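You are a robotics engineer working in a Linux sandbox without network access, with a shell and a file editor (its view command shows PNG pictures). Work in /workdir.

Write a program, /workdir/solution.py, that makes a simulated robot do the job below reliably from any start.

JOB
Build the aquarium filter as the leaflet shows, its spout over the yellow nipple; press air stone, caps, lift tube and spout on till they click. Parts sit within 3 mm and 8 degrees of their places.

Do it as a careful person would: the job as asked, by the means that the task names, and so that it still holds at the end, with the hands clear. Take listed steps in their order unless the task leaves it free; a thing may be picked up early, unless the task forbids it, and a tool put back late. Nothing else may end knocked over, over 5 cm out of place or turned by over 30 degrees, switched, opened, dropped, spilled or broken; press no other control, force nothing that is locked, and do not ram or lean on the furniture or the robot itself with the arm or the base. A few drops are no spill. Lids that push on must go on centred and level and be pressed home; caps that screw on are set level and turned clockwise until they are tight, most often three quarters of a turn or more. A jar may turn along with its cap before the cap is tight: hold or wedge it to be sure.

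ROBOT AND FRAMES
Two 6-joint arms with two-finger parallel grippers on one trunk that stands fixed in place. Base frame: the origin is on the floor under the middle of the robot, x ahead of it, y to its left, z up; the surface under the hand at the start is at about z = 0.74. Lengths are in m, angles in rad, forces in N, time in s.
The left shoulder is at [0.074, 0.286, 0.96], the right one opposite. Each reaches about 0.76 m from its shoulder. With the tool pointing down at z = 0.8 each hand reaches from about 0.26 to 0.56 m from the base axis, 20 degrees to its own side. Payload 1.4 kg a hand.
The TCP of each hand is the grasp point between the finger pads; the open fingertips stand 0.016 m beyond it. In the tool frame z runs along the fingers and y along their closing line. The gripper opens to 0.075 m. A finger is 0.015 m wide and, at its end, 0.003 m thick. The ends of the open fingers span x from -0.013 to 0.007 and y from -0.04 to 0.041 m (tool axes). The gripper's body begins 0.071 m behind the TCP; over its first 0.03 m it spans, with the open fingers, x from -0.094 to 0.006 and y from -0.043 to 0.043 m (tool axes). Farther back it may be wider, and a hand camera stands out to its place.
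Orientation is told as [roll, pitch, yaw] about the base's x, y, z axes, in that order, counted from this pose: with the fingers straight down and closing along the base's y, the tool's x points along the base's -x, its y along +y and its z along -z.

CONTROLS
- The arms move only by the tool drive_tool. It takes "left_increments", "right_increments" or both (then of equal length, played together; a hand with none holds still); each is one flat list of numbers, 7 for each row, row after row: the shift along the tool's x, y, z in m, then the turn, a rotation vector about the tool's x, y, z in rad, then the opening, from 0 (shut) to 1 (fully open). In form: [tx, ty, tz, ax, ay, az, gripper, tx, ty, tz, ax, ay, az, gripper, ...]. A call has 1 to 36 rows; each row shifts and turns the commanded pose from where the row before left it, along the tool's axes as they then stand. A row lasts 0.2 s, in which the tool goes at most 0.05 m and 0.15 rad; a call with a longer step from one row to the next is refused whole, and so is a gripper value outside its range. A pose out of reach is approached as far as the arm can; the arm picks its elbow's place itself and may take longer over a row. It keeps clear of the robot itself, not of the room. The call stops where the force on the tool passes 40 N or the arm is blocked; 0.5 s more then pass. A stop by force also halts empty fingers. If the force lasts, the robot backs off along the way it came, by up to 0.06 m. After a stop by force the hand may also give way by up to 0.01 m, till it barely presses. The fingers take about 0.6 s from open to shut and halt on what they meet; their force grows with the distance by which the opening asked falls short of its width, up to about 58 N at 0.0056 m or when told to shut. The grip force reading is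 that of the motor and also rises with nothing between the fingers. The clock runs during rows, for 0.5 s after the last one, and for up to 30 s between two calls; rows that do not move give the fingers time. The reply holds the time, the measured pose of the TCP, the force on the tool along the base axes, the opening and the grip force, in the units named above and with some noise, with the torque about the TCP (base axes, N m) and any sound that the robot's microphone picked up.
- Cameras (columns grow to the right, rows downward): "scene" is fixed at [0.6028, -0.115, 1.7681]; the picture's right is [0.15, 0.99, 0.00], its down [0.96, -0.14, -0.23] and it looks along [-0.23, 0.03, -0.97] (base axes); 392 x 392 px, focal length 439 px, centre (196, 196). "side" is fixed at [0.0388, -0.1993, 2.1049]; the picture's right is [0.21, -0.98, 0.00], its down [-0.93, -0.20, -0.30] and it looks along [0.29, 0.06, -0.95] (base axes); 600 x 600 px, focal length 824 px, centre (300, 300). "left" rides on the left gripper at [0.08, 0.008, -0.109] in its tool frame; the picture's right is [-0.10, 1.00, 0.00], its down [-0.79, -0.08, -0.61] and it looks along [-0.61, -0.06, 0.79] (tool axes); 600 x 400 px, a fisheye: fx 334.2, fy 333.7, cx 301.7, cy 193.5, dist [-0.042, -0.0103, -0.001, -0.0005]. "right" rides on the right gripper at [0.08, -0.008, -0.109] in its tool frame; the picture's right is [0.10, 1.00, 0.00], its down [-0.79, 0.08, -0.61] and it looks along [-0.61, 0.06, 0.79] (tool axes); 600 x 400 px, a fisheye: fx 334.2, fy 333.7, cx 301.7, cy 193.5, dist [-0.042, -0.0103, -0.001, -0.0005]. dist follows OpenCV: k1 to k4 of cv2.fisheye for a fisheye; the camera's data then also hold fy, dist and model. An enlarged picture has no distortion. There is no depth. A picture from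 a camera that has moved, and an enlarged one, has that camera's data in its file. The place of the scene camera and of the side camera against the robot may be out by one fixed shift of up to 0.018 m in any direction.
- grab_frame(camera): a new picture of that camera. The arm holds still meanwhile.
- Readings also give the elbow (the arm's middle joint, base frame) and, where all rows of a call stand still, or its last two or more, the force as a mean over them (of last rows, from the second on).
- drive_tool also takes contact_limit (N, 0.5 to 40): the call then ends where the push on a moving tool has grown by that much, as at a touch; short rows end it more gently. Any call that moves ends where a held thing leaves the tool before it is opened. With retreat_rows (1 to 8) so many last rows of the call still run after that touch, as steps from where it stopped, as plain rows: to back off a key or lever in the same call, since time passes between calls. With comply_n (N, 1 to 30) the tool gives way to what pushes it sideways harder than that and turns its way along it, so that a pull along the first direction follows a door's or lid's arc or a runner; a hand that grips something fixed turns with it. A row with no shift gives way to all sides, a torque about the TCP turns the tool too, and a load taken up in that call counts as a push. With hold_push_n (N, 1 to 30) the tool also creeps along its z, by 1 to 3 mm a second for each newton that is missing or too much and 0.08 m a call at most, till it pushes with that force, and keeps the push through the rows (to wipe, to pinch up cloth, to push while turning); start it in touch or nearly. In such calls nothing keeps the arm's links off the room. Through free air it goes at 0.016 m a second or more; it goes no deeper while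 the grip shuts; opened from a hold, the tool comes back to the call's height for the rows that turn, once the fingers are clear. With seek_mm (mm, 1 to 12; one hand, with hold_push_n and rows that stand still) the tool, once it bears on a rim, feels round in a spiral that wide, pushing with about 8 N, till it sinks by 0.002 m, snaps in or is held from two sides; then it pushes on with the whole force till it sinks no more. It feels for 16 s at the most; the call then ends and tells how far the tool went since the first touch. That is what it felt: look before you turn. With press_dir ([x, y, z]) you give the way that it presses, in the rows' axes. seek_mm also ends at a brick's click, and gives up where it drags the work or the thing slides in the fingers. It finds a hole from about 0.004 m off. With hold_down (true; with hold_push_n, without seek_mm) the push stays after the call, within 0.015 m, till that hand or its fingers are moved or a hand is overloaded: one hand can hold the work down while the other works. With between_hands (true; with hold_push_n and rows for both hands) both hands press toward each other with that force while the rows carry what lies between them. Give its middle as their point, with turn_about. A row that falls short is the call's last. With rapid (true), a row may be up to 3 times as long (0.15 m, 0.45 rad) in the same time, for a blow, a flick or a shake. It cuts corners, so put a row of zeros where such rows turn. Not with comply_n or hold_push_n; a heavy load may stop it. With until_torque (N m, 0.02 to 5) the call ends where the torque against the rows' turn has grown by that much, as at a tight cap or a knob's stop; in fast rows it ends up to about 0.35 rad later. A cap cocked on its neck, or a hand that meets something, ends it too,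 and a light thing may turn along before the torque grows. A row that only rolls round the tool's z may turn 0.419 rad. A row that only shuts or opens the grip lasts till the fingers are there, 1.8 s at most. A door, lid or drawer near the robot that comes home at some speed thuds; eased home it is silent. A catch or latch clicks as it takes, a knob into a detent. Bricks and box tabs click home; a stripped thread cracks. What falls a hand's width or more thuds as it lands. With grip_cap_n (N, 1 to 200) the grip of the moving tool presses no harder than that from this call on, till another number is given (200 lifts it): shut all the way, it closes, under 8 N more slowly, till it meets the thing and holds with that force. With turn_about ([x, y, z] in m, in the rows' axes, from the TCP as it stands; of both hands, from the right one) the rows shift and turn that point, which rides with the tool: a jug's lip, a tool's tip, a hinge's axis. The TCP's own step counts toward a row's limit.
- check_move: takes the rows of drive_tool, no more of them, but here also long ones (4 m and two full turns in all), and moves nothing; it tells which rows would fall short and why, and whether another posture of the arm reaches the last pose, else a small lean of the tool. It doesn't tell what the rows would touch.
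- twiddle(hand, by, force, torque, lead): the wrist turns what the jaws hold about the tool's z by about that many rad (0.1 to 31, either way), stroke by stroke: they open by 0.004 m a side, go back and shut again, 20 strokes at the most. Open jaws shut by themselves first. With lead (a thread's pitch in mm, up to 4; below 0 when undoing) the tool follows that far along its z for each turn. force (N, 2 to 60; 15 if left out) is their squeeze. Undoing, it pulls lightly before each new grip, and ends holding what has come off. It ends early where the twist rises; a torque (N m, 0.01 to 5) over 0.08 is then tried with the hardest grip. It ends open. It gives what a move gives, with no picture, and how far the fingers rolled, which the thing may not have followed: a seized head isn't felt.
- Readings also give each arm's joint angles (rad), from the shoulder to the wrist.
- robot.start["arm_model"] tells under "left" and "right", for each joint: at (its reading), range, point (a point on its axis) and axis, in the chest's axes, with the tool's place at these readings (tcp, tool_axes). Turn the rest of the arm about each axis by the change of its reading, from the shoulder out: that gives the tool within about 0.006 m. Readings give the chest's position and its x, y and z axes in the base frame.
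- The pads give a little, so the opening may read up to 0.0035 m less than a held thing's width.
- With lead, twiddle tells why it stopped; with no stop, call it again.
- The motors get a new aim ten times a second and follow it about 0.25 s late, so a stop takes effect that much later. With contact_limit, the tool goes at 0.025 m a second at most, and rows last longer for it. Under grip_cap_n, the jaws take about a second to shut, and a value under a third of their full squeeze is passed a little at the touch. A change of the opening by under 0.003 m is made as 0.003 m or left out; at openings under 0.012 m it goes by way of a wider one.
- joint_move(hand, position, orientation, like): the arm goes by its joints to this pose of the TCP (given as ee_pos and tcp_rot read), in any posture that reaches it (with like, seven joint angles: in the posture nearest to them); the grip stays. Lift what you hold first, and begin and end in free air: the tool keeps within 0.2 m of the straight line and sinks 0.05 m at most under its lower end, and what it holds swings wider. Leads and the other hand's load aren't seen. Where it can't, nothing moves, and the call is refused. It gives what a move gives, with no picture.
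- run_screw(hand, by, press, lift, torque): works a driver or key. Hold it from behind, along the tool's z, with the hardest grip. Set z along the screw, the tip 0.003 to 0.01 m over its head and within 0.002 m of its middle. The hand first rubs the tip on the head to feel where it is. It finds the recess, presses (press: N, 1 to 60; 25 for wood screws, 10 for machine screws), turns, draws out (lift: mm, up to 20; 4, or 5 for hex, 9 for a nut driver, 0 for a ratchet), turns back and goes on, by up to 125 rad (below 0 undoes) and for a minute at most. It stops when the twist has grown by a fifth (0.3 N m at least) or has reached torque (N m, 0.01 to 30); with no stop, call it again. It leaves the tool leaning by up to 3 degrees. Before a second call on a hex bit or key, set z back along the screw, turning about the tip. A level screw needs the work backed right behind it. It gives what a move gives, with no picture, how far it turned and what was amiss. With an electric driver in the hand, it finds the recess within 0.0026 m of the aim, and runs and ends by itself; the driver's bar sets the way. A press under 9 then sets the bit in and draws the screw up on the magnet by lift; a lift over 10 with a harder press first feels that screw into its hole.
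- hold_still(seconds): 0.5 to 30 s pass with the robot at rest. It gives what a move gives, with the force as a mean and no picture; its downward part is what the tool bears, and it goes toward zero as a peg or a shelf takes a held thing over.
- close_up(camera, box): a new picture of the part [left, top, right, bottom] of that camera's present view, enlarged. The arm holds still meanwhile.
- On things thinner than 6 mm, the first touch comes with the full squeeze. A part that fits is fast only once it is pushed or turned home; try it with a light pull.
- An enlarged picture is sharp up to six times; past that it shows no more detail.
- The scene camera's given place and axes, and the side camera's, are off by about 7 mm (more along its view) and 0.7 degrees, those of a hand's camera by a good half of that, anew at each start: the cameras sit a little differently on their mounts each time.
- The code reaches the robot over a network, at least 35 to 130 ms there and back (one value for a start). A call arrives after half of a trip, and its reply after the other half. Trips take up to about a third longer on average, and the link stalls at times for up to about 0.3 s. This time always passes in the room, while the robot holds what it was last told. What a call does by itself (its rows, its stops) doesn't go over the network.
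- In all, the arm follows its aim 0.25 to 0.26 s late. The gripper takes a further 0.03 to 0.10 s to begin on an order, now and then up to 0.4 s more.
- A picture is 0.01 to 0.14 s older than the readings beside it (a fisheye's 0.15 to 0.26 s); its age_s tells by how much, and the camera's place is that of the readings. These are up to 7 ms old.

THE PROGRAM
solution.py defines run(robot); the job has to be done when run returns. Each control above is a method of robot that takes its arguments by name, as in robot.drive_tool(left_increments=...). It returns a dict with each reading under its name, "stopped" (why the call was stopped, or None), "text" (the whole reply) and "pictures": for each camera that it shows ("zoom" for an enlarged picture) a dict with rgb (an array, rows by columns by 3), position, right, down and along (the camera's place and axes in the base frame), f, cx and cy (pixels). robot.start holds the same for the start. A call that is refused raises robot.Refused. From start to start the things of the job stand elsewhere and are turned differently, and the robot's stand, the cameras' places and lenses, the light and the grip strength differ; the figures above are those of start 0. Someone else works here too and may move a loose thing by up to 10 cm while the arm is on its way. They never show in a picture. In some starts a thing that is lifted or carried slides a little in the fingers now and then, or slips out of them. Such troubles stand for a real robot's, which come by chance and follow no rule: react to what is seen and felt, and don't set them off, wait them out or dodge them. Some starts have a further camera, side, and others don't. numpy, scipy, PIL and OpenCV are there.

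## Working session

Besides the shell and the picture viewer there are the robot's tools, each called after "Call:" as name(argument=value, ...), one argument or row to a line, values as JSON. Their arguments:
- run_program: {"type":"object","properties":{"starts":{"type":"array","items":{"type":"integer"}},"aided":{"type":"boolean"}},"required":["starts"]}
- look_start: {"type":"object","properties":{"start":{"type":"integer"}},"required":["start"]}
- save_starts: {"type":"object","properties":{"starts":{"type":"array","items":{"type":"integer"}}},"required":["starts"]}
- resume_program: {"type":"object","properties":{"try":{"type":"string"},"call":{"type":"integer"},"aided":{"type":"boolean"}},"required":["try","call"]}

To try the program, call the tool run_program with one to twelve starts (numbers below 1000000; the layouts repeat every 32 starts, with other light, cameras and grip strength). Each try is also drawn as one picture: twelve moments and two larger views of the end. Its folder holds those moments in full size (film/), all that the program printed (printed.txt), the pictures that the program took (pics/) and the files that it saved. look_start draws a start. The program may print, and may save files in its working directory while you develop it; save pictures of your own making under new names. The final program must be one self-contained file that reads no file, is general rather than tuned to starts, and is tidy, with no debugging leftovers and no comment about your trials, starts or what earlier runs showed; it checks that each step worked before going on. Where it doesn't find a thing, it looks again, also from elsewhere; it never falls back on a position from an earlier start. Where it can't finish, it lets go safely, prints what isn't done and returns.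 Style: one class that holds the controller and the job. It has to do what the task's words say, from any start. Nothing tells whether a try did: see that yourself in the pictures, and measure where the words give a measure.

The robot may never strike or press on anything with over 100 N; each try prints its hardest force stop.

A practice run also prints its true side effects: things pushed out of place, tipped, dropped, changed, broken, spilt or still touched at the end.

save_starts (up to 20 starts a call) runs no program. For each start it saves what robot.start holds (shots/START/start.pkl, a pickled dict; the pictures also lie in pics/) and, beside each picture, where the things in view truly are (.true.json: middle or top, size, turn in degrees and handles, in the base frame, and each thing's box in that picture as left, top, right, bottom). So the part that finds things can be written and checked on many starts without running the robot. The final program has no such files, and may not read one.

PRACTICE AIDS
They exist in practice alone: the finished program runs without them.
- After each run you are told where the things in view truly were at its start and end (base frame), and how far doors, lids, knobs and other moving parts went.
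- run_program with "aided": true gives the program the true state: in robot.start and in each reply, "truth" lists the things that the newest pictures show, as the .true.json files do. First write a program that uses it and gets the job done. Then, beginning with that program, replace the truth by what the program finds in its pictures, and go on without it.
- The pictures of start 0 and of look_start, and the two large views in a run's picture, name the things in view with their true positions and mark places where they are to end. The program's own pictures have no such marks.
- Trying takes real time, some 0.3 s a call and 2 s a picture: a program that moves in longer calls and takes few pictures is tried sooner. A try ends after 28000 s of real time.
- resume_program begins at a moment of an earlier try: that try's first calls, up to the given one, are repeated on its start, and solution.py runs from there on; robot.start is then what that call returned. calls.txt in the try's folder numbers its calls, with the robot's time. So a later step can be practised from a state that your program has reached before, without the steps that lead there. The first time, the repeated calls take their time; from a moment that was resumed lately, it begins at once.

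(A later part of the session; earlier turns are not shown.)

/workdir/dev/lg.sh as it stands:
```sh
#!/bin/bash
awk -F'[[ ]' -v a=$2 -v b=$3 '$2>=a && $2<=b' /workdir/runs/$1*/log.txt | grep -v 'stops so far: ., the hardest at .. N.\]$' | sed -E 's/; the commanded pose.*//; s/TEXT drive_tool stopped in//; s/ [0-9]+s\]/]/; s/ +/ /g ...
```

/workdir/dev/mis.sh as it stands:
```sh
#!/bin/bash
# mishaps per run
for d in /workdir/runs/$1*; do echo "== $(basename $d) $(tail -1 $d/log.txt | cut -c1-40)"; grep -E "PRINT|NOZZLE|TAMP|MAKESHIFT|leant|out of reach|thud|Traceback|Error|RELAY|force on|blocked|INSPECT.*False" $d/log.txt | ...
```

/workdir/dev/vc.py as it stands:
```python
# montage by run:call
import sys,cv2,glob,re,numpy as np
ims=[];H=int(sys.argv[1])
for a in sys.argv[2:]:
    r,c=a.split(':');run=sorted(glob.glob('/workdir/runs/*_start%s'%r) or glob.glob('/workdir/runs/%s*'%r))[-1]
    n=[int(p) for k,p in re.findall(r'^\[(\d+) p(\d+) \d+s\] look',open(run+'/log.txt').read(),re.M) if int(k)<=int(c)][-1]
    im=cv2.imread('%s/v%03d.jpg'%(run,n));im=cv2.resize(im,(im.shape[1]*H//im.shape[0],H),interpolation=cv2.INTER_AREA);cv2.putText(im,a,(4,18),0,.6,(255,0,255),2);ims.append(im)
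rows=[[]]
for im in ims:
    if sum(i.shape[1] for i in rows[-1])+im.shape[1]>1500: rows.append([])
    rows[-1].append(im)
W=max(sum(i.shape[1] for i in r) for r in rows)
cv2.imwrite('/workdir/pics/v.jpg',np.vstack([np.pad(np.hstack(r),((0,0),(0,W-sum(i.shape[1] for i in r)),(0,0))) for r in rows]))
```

Call:
run_program(
  starts=[99,100,101,102,103,104,105,106,108,111,112,174],
)

```text
start 99: the program ran to its end; ended at 1052 s after 614 calls; force stops 0; side effects: none; picture: runs/029_start99/film.png
truly, at the start (base frame, m): green media cup middle [0.362, 0.143, 0.758], turned -93.0 degrees; ceramic filter ring middle [0.575, 0.287, 0.752], turned 92.0 degrees; green cup lid middle [0.451, 0.184, 0.747], turned -38.0 degrees; coarse black sponge middle [0.617, 0.068, 0.757], turned 4.0 degrees; fine blue sponge middle [0.45, 0.365, 0.752], turned 44.0 degrees; green media cup middle [0.711, -0.326, 0.758], turned 138.0 degrees; ceramic filter ring middle [0.542, -0.177, 0.752], turned 172.0 degrees; green cup lid middle [0.517, -0.303, 0.747], turned -4.0 degrees; coarse black sponge middle [0.43, -0.158, 0.757], turned 132.0 degrees; fine blue sponge middle [0.618, -0.177, 0.752], turned 102.0 degrees; black end cap middle [0.361, 0.244, 0.748], turned -7.0 degrees; black end cap middle [0.384, -0.265, 0.748], turned 119.0 degrees; blue air stone middle [0.418, -0.051, 0.747], turned 141.0 degrees; clear lift tube middle [0.675, 0.268, 0.755], turned -86.0 degrees; green outlet spout middle [0.411, 0.056, 0.755], turned 115.0 degrees; lavender soap middle [0.4, 0.505, 0.75], turned -86.0 degrees
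truly, at the end (base frame, m): green media cup middle [0.53, 0.05, 0.78], turned -94.0 degrees; ceramic filter ring middle [0.53, 0.05, 0.778], turned 70.0 degrees; green cup lid middle [0.529, 0.051, 0.799], turned -46.0 degrees; coarse black sponge middle [0.53, 0.051, 0.823], turned -26.0 degrees; fine blue sponge middle [0.53, 0.05, 0.853], turned 4.0 degrees; green media cup middle [0.531, -0.07, 0.78], turned 136.0 degrees; ceramic filter ring middle [0.53, -0.07, 0.778], turned -175.0 degrees; green cup lid middle [0.53, -0.07, 0.799], turned 25.0 degrees; coarse black sponge middle [0.53, -0.07, 0.823], turned 136.0 degrees; fine blue sponge middle [0.53, -0.07, 0.853], turned 114.0 degrees; black end cap middle [0.53, 0.05, 0.876], turned -2.0 degrees; black end cap middle [0.53, -0.07, 0.876], turned 120.0 degrees; blue air stone middle [0.53, -0.01, 0.789], turned 168.0 degrees; clear lift tube middle [0.53, -0.01, 0.835], turned 150.0 degrees; green outlet spout middle [0.52, -0.01, 0.915], turned -89.0 degrees; lavender soap middle [0.4, 0.505, 0.75], turned -86.0 degrees

start 100: the program ran to its end; ended at 1070 s after 671 calls; force stops 0; side effects: none; picture: runs/029_start100/film.png
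truly, at the start (base frame, m): green media cup middle [0.373, 0.013, 0.758], turned 152.0 degrees; ceramic filter ring middle [0.497, 0.312, 0.752], turned 31.0 degrees; green cup lid middle [0.285, 0.003, 0.747], turned 94.0 degrees; coarse black sponge middle [0.673, 0.376, 0.757], turned 22.0 degrees; fine blue sponge middle [0.366, 0.122, 0.752], turned -78.0 degrees; green media cup middle [0.568, -0.312, 0.758], turned 149.0 degrees; ceramic filter ring middle [0.396, -0.144, 0.752], turned 61.0 degrees; green cup lid middle [0.313, -0.23, 0.747], turned 67.0 degrees; coarse black sponge middle [0.451, -0.284, 0.757], turned 104.0 degrees; fine blue sponge middle [0.508, -0.186, 0.752], turned 91.0 degrees; black end cap middle [0.538, -0.093, 0.748], turned -15.0 degrees; black end cap middle [0.752, -0.221, 0.748], turned 118.0 degrees; blue air stone middle [0.42, -0.21, 0.747], turned 12.0 degrees; clear lift tube middle [0.475, 0.209, 0.755], turned -12.0 degrees; green outlet spout middle [0.573, -0.019, 0.755], turned -161.0 degrees; weighted filter base middle [0.48, 0.04, 0.81], turned -90.0 degrees
truly, at the end (base frame, m): green media cup middle [0.48, 0.101, 0.78], turned 167.0 degrees; ceramic filter ring middle [0.48, 0.101, 0.778], turned 3.0 degrees; green cup lid middle [0.481, 0.101, 0.799], turned 138.0 degrees; coarse black sponge middle [0.48, 0.101, 0.823], turned -20.0 degrees; fine blue sponge middle [0.48, 0.101, 0.853], turned -90.0 degrees; green media cup middle [0.48, -0.02, 0.78], turned 172.0 degrees; ceramic filter ring middle [0.48, -0.02, 0.778], turned 106.0 degrees; green cup lid middle [0.479, -0.02, 0.799], turned 43.0 degrees; coarse black sponge middle [0.48, -0.019, 0.823], turned 142.0 degrees; fine blue sponge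 middle [0.479, -0.019, 0.853], turned 106.0 degrees; black end cap middle [0.48, 0.101, 0.876], turned -14.0 degrees; black end cap middle [0.48, -0.019, 0.876], turned 145.0 degrees; blue air stone middle [0.48, 0.041, 0.789], turned 149.0 degrees; clear lift tube middle [0.48, 0.041, 0.835], turned -180.0 degrees; green outlet spout middle [0.47, 0.041, 0.915], turned -90.0 degrees; lavender soap middle [0.35, 0.555, 0.75], turned -86.0 degrees

start 101: the program ran to its end; ended at 1084 s after 635 calls; force stops 0; side effects: none; picture: runs/029_start101/film.png
truly, at the start (base frame, m): green media cup middle [0.373, 0.274, 0.758], turned -82.0 degrees; ceramic filter ring middle [0.365, 0.119, 0.752], turned 154.0 degrees; green cup lid middle [0.31, -0.037, 0.747], turned 67.0 degrees; coarse black sponge middle [0.592, 0.226, 0.757], turned -16.0 degrees; fine blue sponge middle [0.562, 0.367, 0.752], turned -50.0 degrees; green media cup middle [0.546, -0.159, 0.758], turned -94.0 degrees; ceramic filter ring middle [0.409, -0.136, 0.752], turned 180.0 degrees; green cup lid middle [0.316, -0.265, 0.747], turned -81.0 degrees; coarse black sponge middle [0.448, -0.228, 0.757], turned -55.0 degrees; fine blue sponge middle [0.638, -0.282, 0.752], turned 143.0 degrees; black end cap middle [0.483, -0.118, 0.748], turned 162.0 degrees; black end cap middle [0.317, -0.135, 0.748], turned -163.0 degrees; blue air stone middle [0.484, 0.201, 0.747], turned -21.0 degrees; clear lift tube middle [0.477, 0.341, 0.755], turned 88.0 degrees; green outlet spout middle [0.581, 0.106, 0.755], turned -126.0 degrees; lavender soap middle [0.35, 0.555, 0.75], turned -86.0 degrees
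truly, at the end (base frame, m): green media cup middle [0.48, 0.1, 0.78], turned -82.0 degrees; ceramic filter ring middle [0.48, 0.099, 0.778], turned 179.0 degrees; green cup lid middle [0.481, 0.1, 0.799], turned 112.0 degrees; coarse black sponge middle [0.48, 0.1, 0.823], turned -41.0 degrees; fine blue sponge middle [0.48, 0.1, 0.853], turned -86.0 degrees; green media cup middle [0.48, -0.02, 0.78], turned -116.0 degrees; ceramic filter ring middle [0.479, -0.02, 0.778], turned -174.0 degrees; green cup lid middle [0.48, -0.02, 0.799], turned -94.0 degrees; coarse black sponge middle [0.48, -0.02, 0.823], turned -48.0 degrees; fine blue sponge middle [0.48, -0.02, 0.853], turned 167.0 degrees; black end cap middle [0.48, 0.1, 0.876], turned -169.0 degrees; black end cap middle [0.48, -0.02, 0.876], turned -178.0 degrees; blue air stone middle [0.48, 0.04, 0.789], turned -133.0 degrees; clear lift tube middle [0.48, 0.04, 0.835], turned 120.0 degrees; green outlet spout middle [0.47, 0.04, 0.915], turned -90.0 degrees; lavender soap middle [0.35, 0.555, 0.75], turned -86.0 degrees

start 102: the program ran to its end; ended at 1009 s after 651 calls; force stops 0; side effects: none; picture: runs/029_start102/film.png
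truly, at the start (base frame, m): green media cup middle [0.465, 0.258, 0.758], turned 105.0 degrees; ceramic filter ring middle [0.557, 0.303, 0.752], turned 102.0 degrees; green cup lid middle [0.409, 0.042, 0.747], turned -123.0 degrees; coarse black sponge middle [0.414, 0.138, 0.757], turned 170.0 degrees; fine blue sponge middle [0.615, 0.154, 0.752], turned -137.0 degrees; green media cup middle [0.419, -0.091, 0.758], turned 32.0 degrees; ceramic filter ring middle [0.391, -0.187, 0.752], turned 149.0 degrees; green cup lid middle [0.762, -0.345, 0.747], turned 53.0 degrees; coarse black sponge middle [0.576, -0.231, 0.757], turned -87.0 degrees; fine blue sponge middle [0.436, -0.363, 0.752], turned -69.0 degrees; black end cap middle [0.518, 0.117, 0.748], turned 53.0 degrees; black end cap middle [0.355, -0.292, 0.748], turned -67.0 degrees; blue air stone middle [0.346, 0.161, 0.747], turned 110.0 degrees; clear lift tube middle [0.585, 0.112, 0.755], turned 109.0 degrees; green outlet spout middle [0.629, -0.122, 0.755], turned -15.0 degrees; weighted filter base middle [0.53, -0.06, 0.81], turned -90.0 degrees
truly, at the end (base frame, m): green media cup middle [0.529, 0.0, 0.78], turned 86.0 degrees; green cup lid middle [0.529, 0.0, 0.799], turned -139.0 degrees; coarse black sponge middle [0.531, 0.0, 0.823], turned 134.0 degrees; fine blue sponge middle [0.53, 0.0, 0.853], turned -177.0 degrees; green media cup middle [0.53, -0.12, 0.78], turned 18.0 degrees; green cup lid middle [0.53, -0.12, 0.799], turned 70.0 degrees; coarse black sponge middle [0.53, -0.119, 0.823], turned -94.0 degrees; fine blue sponge middle [0.53, -0.119, 0.853], turned -43.0 degrees; black end cap middle [0.53, 0.0, 0.876], turned 42.0 degrees; black end cap middle [0.53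, -0.12, 0.876], turned -37.0 degrees; clear lift tube middle [0.53, -0.06, 0.835], turned 45.0 degrees; green outlet spout middle [0.52, -0.06, 0.915], turned -89.0 degrees; lavender soap middle [0.4, 0.455, 0.75], turned -86.0 degrees; marigold seed box middle [0.5, 0.455, 0.749], turned -86.0 degrees
truly, parts that move: red mailer right front ear turns from 90 (shut) to 0 (open) degrees: -0 at the start, -0 to -0 on the way, -0 at the end; red mailer right inner wall turns from 90 (shut) to 0 (open) degrees: 0 at the start, 0 to 0 on the way, 0 at the end

start 103: the program ran to its end; ended at 1213 s after 781 calls; force stops 0; side effects: none; picture: runs/029_start103/film.png
truly, at the start (base frame, m): green media cup middle [0.437, -0.075, 0.758], turned 6.0 degrees; ceramic filter ring middle [0.711, 0.315, 0.752], turned 23.0 degrees; green cup lid middle [0.631, 0.177, 0.747], turned 176.0 degrees; coarse black sponge middle [0.398, 0.17, 0.757], turned 104.0 degrees; fine blue sponge middle [0.413, 0.307, 0.752], turned 148.0 degrees; green media cup middle [0.632, -0.264, 0.758], turned -131.0 degrees; ceramic filter ring middle [0.458, -0.202, 0.752], turned 39.0 degrees; green cup lid middle [0.32, -0.009, 0.747], turned 145.0 degrees; coarse black sponge middle [0.544, -0.154, 0.757], turned -154.0 degrees; fine blue sponge middle [0.636, -0.026, 0.752], turned -78.0 degrees; black end cap middle [0.506, 0.424, 0.748], turned -50.0 degrees; black end cap middle [0.345, -0.178, 0.748], turned 99.0 degrees; blue air stone middle [0.365, 0.063, 0.747], turned -43.0 degrees; clear lift tube middle [0.575, 0.297, 0.755], turned 164.0 degrees; green outlet spout middle [0.635, 0.059, 0.755], turned -72.0 degrees; weighted filter base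 middle [0.53, 0.04, 0.81], turned -90.0 degrees
truly, at the end (base frame, m): green media cup middle [0.437, -0.075, 0.758], turned 6.0 degrees; ceramic filter ring middle [0.711, 0.315, 0.752], turned 23.0 degrees; green cup lid middle [0.631, 0.177, 0.747], turned 176.0 degrees; coarse black sponge middle [0.398, 0.17, 0.757], turned 104.0 degrees; fine blue sponge middle [0.413, 0.307, 0.752], turned 148.0 degrees; green media cup middle [0.632, -0.264, 0.758], turned -131.0 degrees; ceramic filter ring middle [0.458, -0.202, 0.752], turned 39.0 degrees; green cup lid middle [0.32, -0.009, 0.747], turned 145.0 degrees; coarse black sponge middle [0.544, -0.154, 0.757], turned -154.0 degrees; fine blue sponge middle [0.636, -0.026, 0.752], turned -78.0 degrees; black end cap middle [0.506, 0.424, 0.748], turned -50.0 degrees; black end cap middle [0.345, -0.178, 0.748], turned 99.0 degrees; blue air stone middle [0.53, 0.04, 0.789], turned -127.0 degrees; clear lift tube middle [0.575, 0.297, 0.755], turned 164.0 degrees; green outlet spout middle [0.635, 0.059, 0.755], turned -72.0 degrees; lavender soap middle [0.4, 0.555, 0.75], turned -86.0 degrees

start 104: the program ran to its end; ended at 1052 s after 614 calls; force stops 0; side effects: none; picture: runs/029_start104/film.png
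truly, at the start (base frame, m): green media cup middle [0.41, 0.138, 0.758], turned -99.0 degrees; ceramic filter ring middle [0.381, -0.006, 0.752], turned 72.0 degrees; green cup lid middle [0.497, 0.151, 0.747], turned 36.0 degrees; coarse black sponge middle [0.305, 0.186, 0.757], turned -124.0 degrees; fine blue sponge middle [0.635, 0.336, 0.752], turned -146.0 degrees; green media cup middle [0.311, -0.187, 0.758], turned 172.0 degrees; ceramic filter ring middle [0.395, -0.166, 0.752], turned -81.0 degrees; green cup lid middle [0.274, -0.016, 0.747], turned -64.0 degrees; coarse black sponge middle [0.682, -0.304, 0.757], turned -118.0 degrees; fine blue sponge middle [0.544, -0.289, 0.752], turned -128.0 degrees; black end cap middle [0.611, 0.224, 0.748], turned 6.0 degrees; black end cap middle [0.565, -0.149, 0.748], turned -168.0 degrees; blue air stone middle [0.43, 0.267, 0.747], turned 71.0 degrees; clear lift tube middle [0.502, 0.268, 0.755], turned 142.0 degrees; green outlet spout middle [0.594, 0.098, 0.755], turned 95.0 degrees; lavender soap middle [0.35, 0.505, 0.75], turned -86.0 degrees
truly, at the end (base frame, m): green media cup middle [0.48, 0.05, 0.78], turned -100.0 degrees; ceramic filter ring middle [0.481, 0.05, 0.778], turned 90.0 degrees; green cup lid middle [0.48, 0.05, 0.799], turned 14.0 degrees; coarse black sponge middle [0.48, 0.049, 0.823], turned -122.0 degrees; fine blue sponge middle [0.48, 0.05, 0.853], turned -166.0 degrees; green media cup middle [0.48, -0.07, 0.78], turned 169.0 degrees; ceramic filter ring middle [0.481, -0.07, 0.778], turned -67.0 degrees; green cup lid middle [0.48, -0.07, 0.799], turned -105.0 degrees; coarse black sponge middle [0.48, -0.07, 0.823], turned -131.0 degrees; fine blue sponge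 middle [0.48, -0.07, 0.853], turned -96.0 degrees; black end cap middle [0.48, 0.05, 0.876], turned -8.0 degrees; black end cap middle [0.48, -0.07, 0.876], turned -159.0 degrees; blue air stone middle [0.48, -0.01, 0.789], turned 175.0 degrees; clear lift tube middle [0.48, -0.01, 0.835], turned -154.0 degrees; green outlet spout middle [0.47, -0.01, 0.915], turned -90.0 degrees; lavender soap middle [0.35, 0.505, 0.75], turned -86.0 degrees

start 105: the program ran to its end; ended at 1059 s after 666 calls; force stops 0; side effects: none; picture: runs/029_start105/film.png
truly, at the start (base frame, m): green media cup middle [0.487, 0.304, 0.758], turned -31.0 degrees; ceramic filter ring middle [0.391, 0.352, 0.752], turned 85.0 degrees; green cup lid middle [0.289, 0.1, 0.747], turned -2.0 degrees; coarse black sponge middle [0.561, 0.173, 0.757], turned 52.0 degrees; fine blue sponge middle [0.667, 0.307, 0.752], turned 56.0 degrees; green media cup middle [0.335, -0.315, 0.758], turned -97.0 degrees; ceramic filter ring middle [0.425, -0.339, 0.752], turned 23.0 degrees; green cup lid middle [0.372, -0.141, 0.747], turned 46.0 degrees; coarse black sponge middle [0.376, -0.049, 0.757], turned 164.0 degrees; fine blue sponge middle [0.573, -0.124, 0.752], turned 13.0 degrees; black end cap middle [0.602, 0.062, 0.748], turned -8.0 degrees; black end cap middle [0.496, -0.203, 0.748], turned -169.0 degrees; blue air stone middle [0.369, 0.061, 0.747], turned 94.0 degrees; clear lift tube middle [0.388, 0.176, 0.755], turned -60.0 degrees; green outlet spout middle [0.558, -0.303, 0.755], turned -8.0 degrees; weighted filter base middle [0.48, -0.01, 0.81], turned -90.0 degrees
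truly, at the end (base frame, m): green media cup middle [0.48, 0.05, 0.78], turned -62.0 degrees; ceramic filter ring middle [0.48, 0.05, 0.778], turned 42.0 degrees; green cup lid middle [0.48, 0.051, 0.799], turned 33.0 degrees; coarse black sponge middle [0.48, 0.05, 0.823], turned 43.0 degrees; fine blue sponge middle [0.48, 0.05, 0.853], turned 24.0 degrees; green media cup middle [0.48, -0.07, 0.78], turned -96.0 degrees; ceramic filter ring middle [0.479, -0.07, 0.778], turned 52.0 degrees; green cup lid middle [0.479, -0.07, 0.799], turned 61.0 degrees; coarse black sponge middle [0.48, -0.07, 0.823], turned 138.0 degrees; fine blue sponge middle [0.48, -0.07, 0.853], turned 2.0 degrees; black end cap middle [0.48, 0.05, 0.876], turned 17.0 degrees; black end cap middle [0.48, -0.07, 0.876], turned -151.0 degrees; blue air stone middle [0.48, -0.01, 0.789], turned 149.0 degrees; clear lift tube middle [0.48, -0.01, 0.835], turned 178.0 degrees; green outlet spout middle [0.47, -0.01, 0.915], turned -90.0 degrees; lavender soap middle [0.35, 0.505, 0.75], turned -86.0 degrees

start 106: the program ran to its end; ended at 1123 s after 703 calls; force stops 0; side effects: none; picture: runs/029_start106/film.png
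truly, at the start (base frame, m): green media cup middle [0.444, 0.191, 0.758], turned -37.0 degrees; ceramic filter ring middle [0.627, 0.206, 0.752], turned 171.0 degrees; green cup lid middle [0.536, 0.12, 0.747], turned -165.0 degrees; coarse black sponge middle [0.34, -0.058, 0.757], turned 158.0 degrees; fine blue sponge middle [0.35, 0.169, 0.752], turned 93.0 degrees; green media cup middle [0.349, -0.226, 0.758], turned 170.0 degrees; ceramic filter ring middle [0.378, 0.068, 0.752], turned 99.0 degrees; green cup lid middle [0.381, -0.378, 0.747], turned -53.0 degrees; coarse black sponge middle [0.599, -0.427, 0.757], turned 129.0 degrees; fine blue sponge middle [0.476, -0.3, 0.752], turned -97.0 degrees; black end cap middle [0.447, 0.058, 0.748], turned -110.0 degrees; black end cap middle [0.412, -0.244, 0.748], turned 91.0 degrees; blue air stone middle [0.545, -0.052, 0.747], turned -81.0 degrees; clear lift tube middle [0.592, -0.022, 0.755], turned -112.0 degrees; green outlet spout middle [0.581, -0.162, 0.755], turned 67.0 degrees; lavender soap middle [0.35, 0.405, 0.75], turned -86.0 degrees
truly, at the end (base frame, m): green media cup middle [0.48, -0.049, 0.78], turned -8.0 degrees; green cup lid middle [0.48, -0.05, 0.799], turned -169.0 degrees; coarse black sponge middle [0.479, -0.05, 0.823], turned 128.0 degrees; fine blue sponge middle [0.48, -0.049, 0.853], turned 75.0 degrees; green media cup middle [0.48, -0.17, 0.78], turned -174.0 degrees; green cup lid middle [0.48, -0.17, 0.799], turned -32.0 degrees; coarse black sponge middle [0.48, -0.17, 0.823], turned 163.0 degrees; fine blue sponge middle [0.48, -0.17, 0.853], turned -99.0 degrees; black end cap middle [0.48, -0.05, 0.876], turned -125.0 degrees; black end cap middle [0.48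, -0.17, 0.876], turned 123.0 degrees; blue air stone middle [0.48, -0.11, 0.789], turned -165.0 degrees; clear lift tube middle [0.48, -0.11, 0.835], turned 135.0 degrees; green outlet spout middle [0.47, -0.11, 0.915], turned -89.0 degrees; lavender soap middle [0.35, 0.405, 0.75], turned -86.0 degrees; red mailer right front ear middle [0.324, 0.605, 0.741], turned to -0.0 degrees (shut 90.0, open 0.0); red mailer right inner wall middle [0.411, 0.526, 0.741], turned to 0.0 degrees (shut 90.0, open 0.0)
truly, parts that move: red mailer right front ear turns from 90 (shut) to 0 (open) degrees: -0 at the start, -0 to -0 on the way, -0 at the end; red mailer right inner wall turns from 90 (shut) to 0 (open) degrees: 0 at the start, 0 to 0 on the way, 0 at the end

start 108: the program ran to its end; ended at 1061 s after 666 calls; force stops 0; side effects: none; picture: runs/029_start108/film.png
truly, at the start (base frame, m): green media cup middle [0.411, -0.191, 0.758], turned 65.0 degrees; ceramic filter ring middle [0.325, 0.133, 0.752], turned 160.0 degrees; green cup lid middle [0.35, 0.255, 0.747], turned -9.0 degrees; coarse black sponge middle [0.435, 0.215, 0.757], turned 177.0 degrees; fine blue sponge middle [0.443, 0.314, 0.752], turned -8.0 degrees; green media cup middle [0.532, -0.321, 0.758], turned 6.0 degrees; ceramic filter ring middle [0.427, 0.137, 0.752], turned 152.0 degrees; green cup lid middle [0.31, -0.217, 0.747], turned -14.0 degrees; coarse black sponge middle [0.399, -0.294, 0.757], turned -148.0 degrees; fine blue sponge middle [0.524, -0.223, 0.752], turned 6.0 degrees; black end cap middle [0.341, -0.099, 0.748], turned 94.0 degrees; black end cap middle [0.584, -0.152, 0.748], turned 93.0 degrees; blue air stone middle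 [0.409, -0.05, 0.747], turned 77.0 degrees; clear lift tube middle [0.573, 0.298, 0.755], turned 73.0 degrees; green outlet spout middle [0.36, 0.047, 0.755], turned -161.0 degrees; lavender soap middle [0.35, 0.505, 0.75], turned -86.0 degrees
truly, at the end (base frame, m): green media cup middle [0.48, 0.05, 0.78], turned 84.0 degrees; ceramic filter ring middle [0.48, -0.071, 0.778], turned 129.0 degrees; green cup lid middle [0.481, 0.05, 0.799], turned -27.0 degrees; coarse black sponge middle [0.48, 0.05, 0.823], turned 160.0 degrees; fine blue sponge middle [0.48, 0.05, 0.853], turned -43.0 degrees; green media cup middle [0.48, -0.07, 0.78], turned 20.0 degrees; ceramic filter ring middle [0.48, 0.05, 0.778], turned 166.0 degrees; green cup lid middle [0.481, -0.07, 0.799], turned -28.0 degrees; coarse black sponge middle [0.48, -0.07, 0.823], turned -116.0 degrees; fine blue sponge middle [0.48, -0.07, 0.853], turned 19.0 degrees; black end cap middle [0.48, 0.05, 0.876], turned 125.0 degrees; black end cap middle [0.48, -0.07, 0.876], turned 124.0 degrees; blue air stone middle [0.48, -0.01, 0.789], turned -94.0 degrees; clear lift tube middle [0.48, -0.01, 0.835], turned -164.0 degrees; green outlet spout middle [0.47, -0.01, 0.915], turned -90.0 degrees; lavender soap middle [0.35, 0.505, 0.75], turned -86.0 degrees

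start 111: the program ran to its end; ended at 968 s after 628 calls; force stops 0; side effects: none; picture: runs/029_start111/film.png
truly, at the start (base frame, m): green media cup middle [0.541, 0.209, 0.758], turned -27.0 degrees; ceramic filter ring middle [0.445, 0.155, 0.752], turned 69.0 degrees; green cup lid middle [0.437, 0.255, 0.747], turned 28.0 degrees; coarse black sponge middle [0.622, 0.097, 0.757], turned -88.0 degrees; fine blue sponge middle [0.339, 0.224, 0.752], turned 72.0 degrees; green media cup middle [0.605, -0.121, 0.758], turned -32.0 degrees; ceramic filter ring middle [0.425, 0.065, 0.752], turned -32.0 degrees; green cup lid middle [0.544, -0.239, 0.747], turned -115.0 degrees; coarse black sponge middle [0.43, -0.286, 0.757], turned 77.0 degrees; fine blue sponge middle [0.706, -0.28, 0.752], turned -50.0 degrees; black end cap middle [0.343, 0.138, 0.748], turned 113.0 degrees; black end cap middle [0.445, -0.043, 0.748], turned -132.0 degrees; blue air stone middle [0.735, 0.285, 0.747], turned -55.0 degrees; clear lift tube middle [0.443, 0.382, 0.755], turned -72.0 degrees; green outlet spout middle [0.441, -0.111, 0.755], turned 131.0 degrees; weighted filter base middle [0.53, 0.04, 0.81], turned -90.0 degrees
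truly, at the end (base frame, m): green media cup middle [0.53, 0.1, 0.78], turned -65.0 degrees; ceramic filter ring middle [0.529, 0.1, 0.778], turned 56.0 degrees; green cup lid middle [0.529, 0.1, 0.799], turned 25.0 degrees; coarse black sponge middle [0.529, 0.1, 0.823], turned -63.0 degrees; fine blue sponge middle [0.529, 0.1, 0.853], turned 51.0 degrees; green media cup middle [0.53, -0.02, 0.78], turned -24.0 degrees; ceramic filter ring middle [0.53, -0.02, 0.778], turned -45.0 degrees; green cup lid middle [0.53, -0.019, 0.799], turned -97.0 degrees; coarse black sponge middle [0.53, -0.02, 0.823], turned 110.0 degrees; fine blue sponge middle [0.53, -0.02, 0.853], turned -26.0 degrees; black end cap middle [0.529, 0.1, 0.876], turned 127.0 degrees; black end cap middle [0.53, -0.02, 0.876], turned -133.0 degrees; blue air stone middle [0.53, 0.04, 0.789], turned 166.0 degrees; clear lift tube middle [0.53, 0.04, 0.835], turned 121.0 degrees; green outlet spout middle [0.52, 0.04, 0.915], turned -88.0 degrees; lavender soap middle [0.4, 0.555, 0.75], turned -86.0 degrees

start 112: the program ran to its end; ended at 1036 s after 665 calls; force stops 0; side effects: none; picture: runs/029_start112/film.png
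truly, at the start (base frame, m): green media cup middle [0.435, 0.187, 0.758], turned 77.0 degrees; ceramic filter ring middle [0.35, 0.186, 0.752], turned 100.0 degrees; green cup lid middle [0.548, 0.28, 0.747], turned 129.0 degrees; coarse black sponge middle [0.641, -0.076, 0.757], turned -117.0 degrees; fine blue sponge middle [0.37, 0.286, 0.752], turned -59.0 degrees; green media cup middle [0.567, -0.26, 0.758], turned 175.0 degrees; ceramic filter ring middle [0.356, -0.065, 0.752], turned 152.0 degrees; green cup lid middle [0.345, -0.292, 0.747], turned -63.0 degrees; coarse black sponge middle [0.542, -0.16, 0.757], turned -178.0 degrees; fine blue sponge middle [0.453, -0.305, 0.752], turned -110.0 degrees; black end cap middle [0.348, 0.036, 0.748], turned 143.0 degrees; black end cap middle [0.478, -0.227, 0.748], turned 44.0 degrees; blue air stone middle [0.351, -0.147, 0.747], turned 158.0 degrees; clear lift tube middle [0.566, 0.149, 0.755], turned -38.0 degrees; green outlet spout middle [0.419, 0.046, 0.755], turned 55.0 degrees; weighted filter base middle [0.53, -0.01, 0.81], turned -90.0 degrees
truly, at the end (base frame, m): green media cup middle [0.53, 0.05, 0.78], turned 108.0 degrees; ceramic filter ring middle [0.529, 0.05, 0.778], turned 71.0 degrees; green cup lid middle [0.53, 0.05, 0.799], turned 101.0 degrees; coarse black sponge middle [0.53, 0.05, 0.823], turned -104.0 degrees; fine blue sponge middle [0.53, 0.05, 0.853], turned -77.0 degrees; green media cup middle [0.53, -0.07, 0.78], turned -123.0 degrees; ceramic filter ring middle [0.53, -0.07, 0.778], turned 132.0 degrees; green cup lid middle [0.53, -0.07, 0.799], turned -32.0 degrees; coarse black sponge middle [0.53, -0.07, 0.823], turned -149.0 degrees; fine blue sponge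 middle [0.531, -0.07, 0.853], turned -84.0 degrees; black end cap middle [0.53, 0.05, 0.876], turned 142.0 degrees; black end cap middle [0.53, -0.07, 0.876], turned 57.0 degrees; blue air stone middle [0.53, -0.01, 0.789], turned -178.0 degrees; clear lift tube middle [0.53, -0.01, 0.835], turned -171.0 degrees; green outlet spout middle [0.52, -0.01, 0.915], turned -89.0 degrees; lavender soap middle [0.4, 0.505, 0.75], turned -86.0 degrees

start 174: the program ran to its end; ended at 1082 s after 675 calls; force stops 0; side effects: none; picture: runs/029_start174/film.png
truly, at the start (base frame, m): green media cup middle [0.434, 0.084, 0.758], turned 28.0 degrees; ceramic filter ring middle [0.693, 0.188, 0.752], turned 165.0 degrees; green cup lid middle [0.447, 0.219, 0.747], turned -40.0 degrees; coarse black sponge middle [0.427, -0.142, 0.757], turned 32.0 degrees; fine blue sponge middle [0.625, 0.083, 0.752], turned -137.0 degrees; green media cup middle [0.439, -0.429, 0.758], turned 86.0 degrees; ceramic filter ring middle [0.629, -0.213, 0.752], turned -18.0 degrees; green cup lid middle [0.449, -0.276, 0.747], turned -74.0 degrees; coarse black sponge middle [0.618, -0.106, 0.757], turned 1.0 degrees; fine blue sponge middle [0.57, -0.302, 0.752], turned 39.0 degrees; black end cap middle [0.427, -0.068, 0.748], turned -22.0 degrees; black end cap middle [0.777, -0.414, 0.748], turned 45.0 degrees; blue air stone middle [0.376, -0.256, 0.747], turned -10.0 degrees; clear lift tube middle [0.537, 0.113, 0.755], turned 86.0 degrees; green outlet spout middle [0.535, -0.396, 0.755], turned 171.0 degrees; lavender soap middle [0.4, 0.405, 0.75], turned -86.0 degrees
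truly, at the end (base frame, m): green media cup middle [0.53, -0.05, 0.78], turned -20.0 degrees; ceramic filter ring middle [0.53, -0.05, 0.778], turned 145.0 degrees; green cup lid middle [0.53, -0.05, 0.799], turned -65.0 degrees; coarse black sponge middle [0.529, -0.17, 0.823], turned 31.0 degrees; fine blue sponge middle [0.53, -0.05, 0.853], turned -168.0 degrees; green media cup middle [0.531, -0.17, 0.78], turned 117.0 degrees; ceramic filter ring middle [0.53, -0.17, 0.778], turned -35.0 degrees; green cup lid middle [0.53, -0.17, 0.799], turned -58.0 degrees; coarse black sponge middle [0.53, -0.05, 0.823], turned 21.0 degrees; fine blue sponge middle [0.53, -0.17, 0.853], turned 57.0 degrees; black end cap middle [0.53, -0.05, 0.876], turned -7.0 degrees; black end cap middle [0.53, -0.17, 0.876], turned 43.0 degrees; blue air stone middle [0.53, -0.11, 0.789], turned -15.0 degrees; clear lift tube middle [0.53, -0.11, 0.835], turned 120.0 degrees; green outlet spout middle [0.52, -0.11, 0.915], turned -89.0 degrees; lavender soap middle [0.4, 0.405, 0.75], turned -86.0 degrees
```

```bash
cd /workdir; dev/mis.sh 029
```

```text
== 029_start100 [671 p232 2026s] END
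[67] relay spout [89] the ring is not where it was. [559] unseated cap [616] unseated lift tube [671] The filter is built. 
== 029_start101 [635 p223 1988s] END
[174] the ring slipped out. [563] unseated lift tube [579] relay spout [635] The filter is built. 
== 029_start102 [651 p212 1817s] END
[57] relay spout [116] unseated air stone [529] the lift tube is not where it was. [590] unseated lift tube [651] The filter is built. 
== 029_start103 [781 p517 1862s] END
[78] the base is not where it was. [149] unseated air stone [152] the cup is not where it was. +++[365] relay cup [367] the cup is not where it was. [434] unseated cup [434] TAMP cup 1 [450] the cup is not on the base. [484] the cup is not where it was. [546] relay cup [548] the cup is not where it was. +[644] relay cup [646] the cup is not where it was. +++[781] Not built in: cup, cup, ring, ring, lid, lid, black sponge, black sponge, blue spong 
== 029_start104 [614 p192 1933s] END
[539] relay spout [594] unseated spout [614] The filter is built. 
== 029_start105 [666 p214 1882s] END
[219] the ring is not where it was. [594] unseated lift tube [612] relay spout [666] The filter is built. 
== 029_start106 [703 p257 2010s] END
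[167] the ring is not where it was. [331] the black sponge is not seen in the hand. [340] the black sponge is not where it was. [646] relay spout [703] The filter is built. 
== 029_start108 [666 p232 1975s] END
[67] relay air stone [192] the black sponge is not where it was. [591] unseated lift tube [648] unseated spout [666] The filter is built. 
== 029_start111 [628 p219 1722s] END
[65] MAKESHIFT air stone [729.8 249.6   6.2] 6.5 left [  5.7 135.8  77.9  17.4  36.9  28.3 [79] MAKESHIFT air stone [678.  249.5   6.5] 3.4 left [  9.4 122.4  99.3  25.6  56.1  54.3 [81] the air stone needs another grip. [628] The filter is built. 
== 029_start112 [665 p195 1904s] END
[92] unseated air stone [518] relay lift tube [582] unseated lift tube [606] relay spout [665] The filter is built. 
== 029_start174 [675 p221 2028s] END
[62] the air stone is not where it was. [506] MAKESHIFT cap [ 761.3 -419.5    0.1] 2.8 right [-21.8 156.9  59.4 -10.4  -1.5 160.8] [599] unseated lift tube +[675] The filter is built. 
== 029_start99 [614 p196 1871s] END
[62] relay air stone [108] unseated air stone [538] unseated lift tube [559] relay spout [614] The filter is built. 
```

```bash
cd /workdir; dev/lg.sh 029_start103 0 152 330 | grep -v -e settle -e lean -e lower; grep -e "STOCK done" -e PLAN runs/029_start103/log.txt | sed -n 5,12p | cut -c1-420
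```

```text
[2 p0] STOCK (True,) {}
[61 p41] STOCK done; missing [] base[528. 47. 1.] blue sponge[634. -19. 0.] blue sponge[409. 315. -0.] black sponge[394. 178. -0.] black sponge[ 543. -147. -0.] lift tube[642. 286. 18.] lid[433. -70. -1.] cap[502. 433. 0.] spout[650. 82. 16.] lid[317. -3. 0.] cup[ 631. -257. -0.] cap[ 343. -173. 0.] air stone[373. 60. 6.] cup[62
[61 p41] CHECKPOINT airs0
[61 p41] PLAN air stone 0 [372.8 60.4 6.4] cost 3.4 right seat tilts [22.2 66. ] fall 0.0 w 14.0/0.7 3.5s
[63 p42] look right [-0.7 0.2 -1.1] 
[65 p43] look right [ 0.1 0.7 -2.4] air :0.82/100%/5
[73 p43] grasp air stone right w 13.0
[75 p44] look right [ 0.5 -0.3 -1. ] *air :0.55/61%/50
[76 p45] look right [ 0.1 -0. -0.4] *air :0.59/54%/7
[78 p46] look right [ 0.9 -0.3 3.6] base:0.40/72%/252 *air :0.62/51%/5 cup:0.25/38%/75
[78 p46] PRINT Trying again: the base is not where it was.
[83 p47] look right [-1.5 -1.5 -0.1] lid:0.33/100%/15 *air :0.61/51%/2
[88 p48] look right [-0.7 -0.7 -0. ] lid:0.33/100%/10
[88 p48] STOCK (False,) {}
[116 p75] STOCK done; missing [] base[525. 46. -0.] blue sponge[632. -20. 0.] blue sponge[406. 313. -0.] black sponge[392. 176. 0.] black sponge[ 540. -149. -0.] lift tube[639. 284. 18.] lid[430. -72. -1.] cap[499. 431. 0.] spout[647. 80. 16.] lid[314. -5. 0.] cup[ 628. -259. -0.] cap[ 340. -174. 0.] air stone[ 386. -142. 7.] ri
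[116 p75] PLAN air stone 0 [ 385.9 -141.9 7.1] cost 3.5 right seat tilts [23.6 66.2] fall 0.0 w 14.0/0.7 0.4s
[118 p76] look right [ 0.1 -0.1 0.4] base:0.55/32%/34 lid:0.32/100%/15
[120 p77] look right [ 0. 0.3 -0.9] air :0.87/100%/2
[123 p77] grasp air stone right w 13.0
[125 p78] look right [ 0.4 -0.1 -0.5] *air :0.59/64%/62
[126 p79] look right [ 0.1 -0. -0.3] *air :0.61/61%/17
[128 p80] look right [0.9 0.9 1.9] base:0.59/72%/8 *air :0.63/55%/9 ring:0.44/33%/147 cup:0.23/39%/42
[129 p81] look right [-1. -0.7 -0.9] *air :0.78/61%/33
[131 p82] look right [0.6 0.1 1.1] base:0.62/28%/2 spou:0.52/57%/6 *air :0.79/62%/17 cup:0.16/31%/108
[133 p83] look left [ 0.4 0.2 -0.5] base:0.67/75%/6 *air :0.72/57%/1 cup:0.19/100%/5 ring:0.06/31%/1
[134 p84] look left [-0.2 0.1 -0.6] base:0.54/42%/5 *air :0.75/65%/6
[142 p85] look right [ 0.7 -1.1 0. ] base:0.71/16%/14 spou:0.70/25%/10 *air :0.76/56%/43
[143 p86] look right [ 0.1 -0.2 0. ] base:0.64/27%/1 spou:0.67/43%/10 *air :0.77/56%/14
[149 p87] look right [-0.8 1.2 -0.4] base:0.63/63%/0 cup:0.27/42%/116
[149 p87] INSPECT air stone 0 [ 0.4 -0.4 35. ] False
[152 p88] look left [ 0.3 -1.9 0.5] base:0.72/79%/2 lid:0.47/63%/153 cup:0.29/100%/51
[152 p88] PRINT Trying again: the cup is not where it was.
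[214 p129 624s] STOCK done; missing [] base[525.  46.   1.] blue sponge[632. -20.   0.] blue sponge[407. 313.  -0.] black sponge[392. 176.  -0.] black sponge[ 540. -149.   -0.] lift tube[639. 284.  18.] lid[430. -72.  -2.] cap[499. 431.   0.] spout[647.  80.  16.] lid[314.  -5.   0.] cup[ 628. -259.    0.] cap[ 340. -174.    0.] ring[705. 322.  -0.] cup[627. 185.   0.] ring[ 453. -198.    0.]
[248 p157 694s] STOCK done; missing [] base[525.  46.   1.] blue sponge[632. -20.   0.] blue sponge[407. 313.  -0.] black sponge[392. 176.  -0.] black sponge[ 540. -149.   -0.] lift tube[639. 284.  18.] lid[430. -72.  -2.] cap[499. 430.   0.] spout[647.  80.  16.] lid[314.  -5.   0.] cup[ 628. -259.    0.] cap[ 340. -174.    0.] ring[705. 322.  -0.] cup[626. 185.  -0.] ring[239. 247.  23.]
[266 p160 749s] PLAN cup 1 [626.5 184.5  -0.1] cost 0.7 left seat tilts [52.5 52.5] fall 0.0 w 56.0/0.1 7.9s
[301 p188 796s] STOCK done; missing [] base[525.  46.   1.] blue sponge[631. -20.   0.] blue sponge[407. 313.  -0.] black sponge[392. 176.  -0.] black sponge[ 540. -149.   -0.] lift tube[639. 284.  18.] lid[430. -72.  -2.] cap[499. 430.   0.] spout[647.  80.  16.] lid[314.  -5.   0.] cup[ 628. -259.    0.] cap[ 340. -174.    0.] ring[705. 322.  -0.] cup[626. 184.  -0.] ring[239. 246.  23.]
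[301 p188 798s] PLAN cup 1 [626.5 184.5  -0.1] cost 0.7 left seat tilts [52.5 52.5] fall 0.0 w 56.0/0.1 2.0s
[365 p230 944s] STOCK done; missing [] base[525.  46.   1.] blue sponge[632. -20.   0.] blue sponge[407. 313.  -0.] black sponge[392. 176.  -0.] black sponge[ 540. -149.   -0.] lift tube[639. 284.  18.] lid[430. -72.  -2.] cap[499. 430.   0.] spout[647.  80.  16.] lid[314.  -5.   0.] cup[ 628. -259.    0.] cap[ 340. -174.    0.] ring[705. 322.  -0.] cup[623. 179.  35.] ring[ 453. -198.    0.]
[365 p230 952s] PLAN cup 1 [622.9 178.9  35.1] cost 7.8 left RELAY [382.1  62.7 767.8] tilts [53.8 36. ] fall 0.0 w 56.0/0.7 7.6s
[429 p272 1139s] STOCK done; missing ['cup'] base[525.  46.   1.] blue sponge[632. -20.   0.] blue sponge[407. 313.  -0.] black sponge[392. 176.  -0.] black sponge[ 540. -149.    0.] lift tube[639. 284.  18.] lid[430. -72.  -2.] cap[499. 430.   0.] spout[647.  80.  16.] lid[314.  -5.   0.] cup[ 628. -259.    0.] cap[ 340. -174.    0.] ring[705. 322.  -0.] ring[ 453. -198.    0.]
```

```bash
cd /workdir; python3 dev/vc.py 330 103:78 103:152 103:367; ls runs/029_start103/m*.jpg | head
```

```text
runs/029_start103/m017_scene.jpg
runs/029_start103/m027_side.jpg
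runs/029_start103/m065_scene.jpg
runs/029_start103/m075_side.jpg
runs/029_start103/m105_scene.jpg
runs/029_start103/m115_side.jpg
runs/029_start103/m147_scene.jpg
runs/029_start103/m157_side.jpg
runs/029_start103/m178_scene.jpg
runs/029_start103/m188_side.jpg
```

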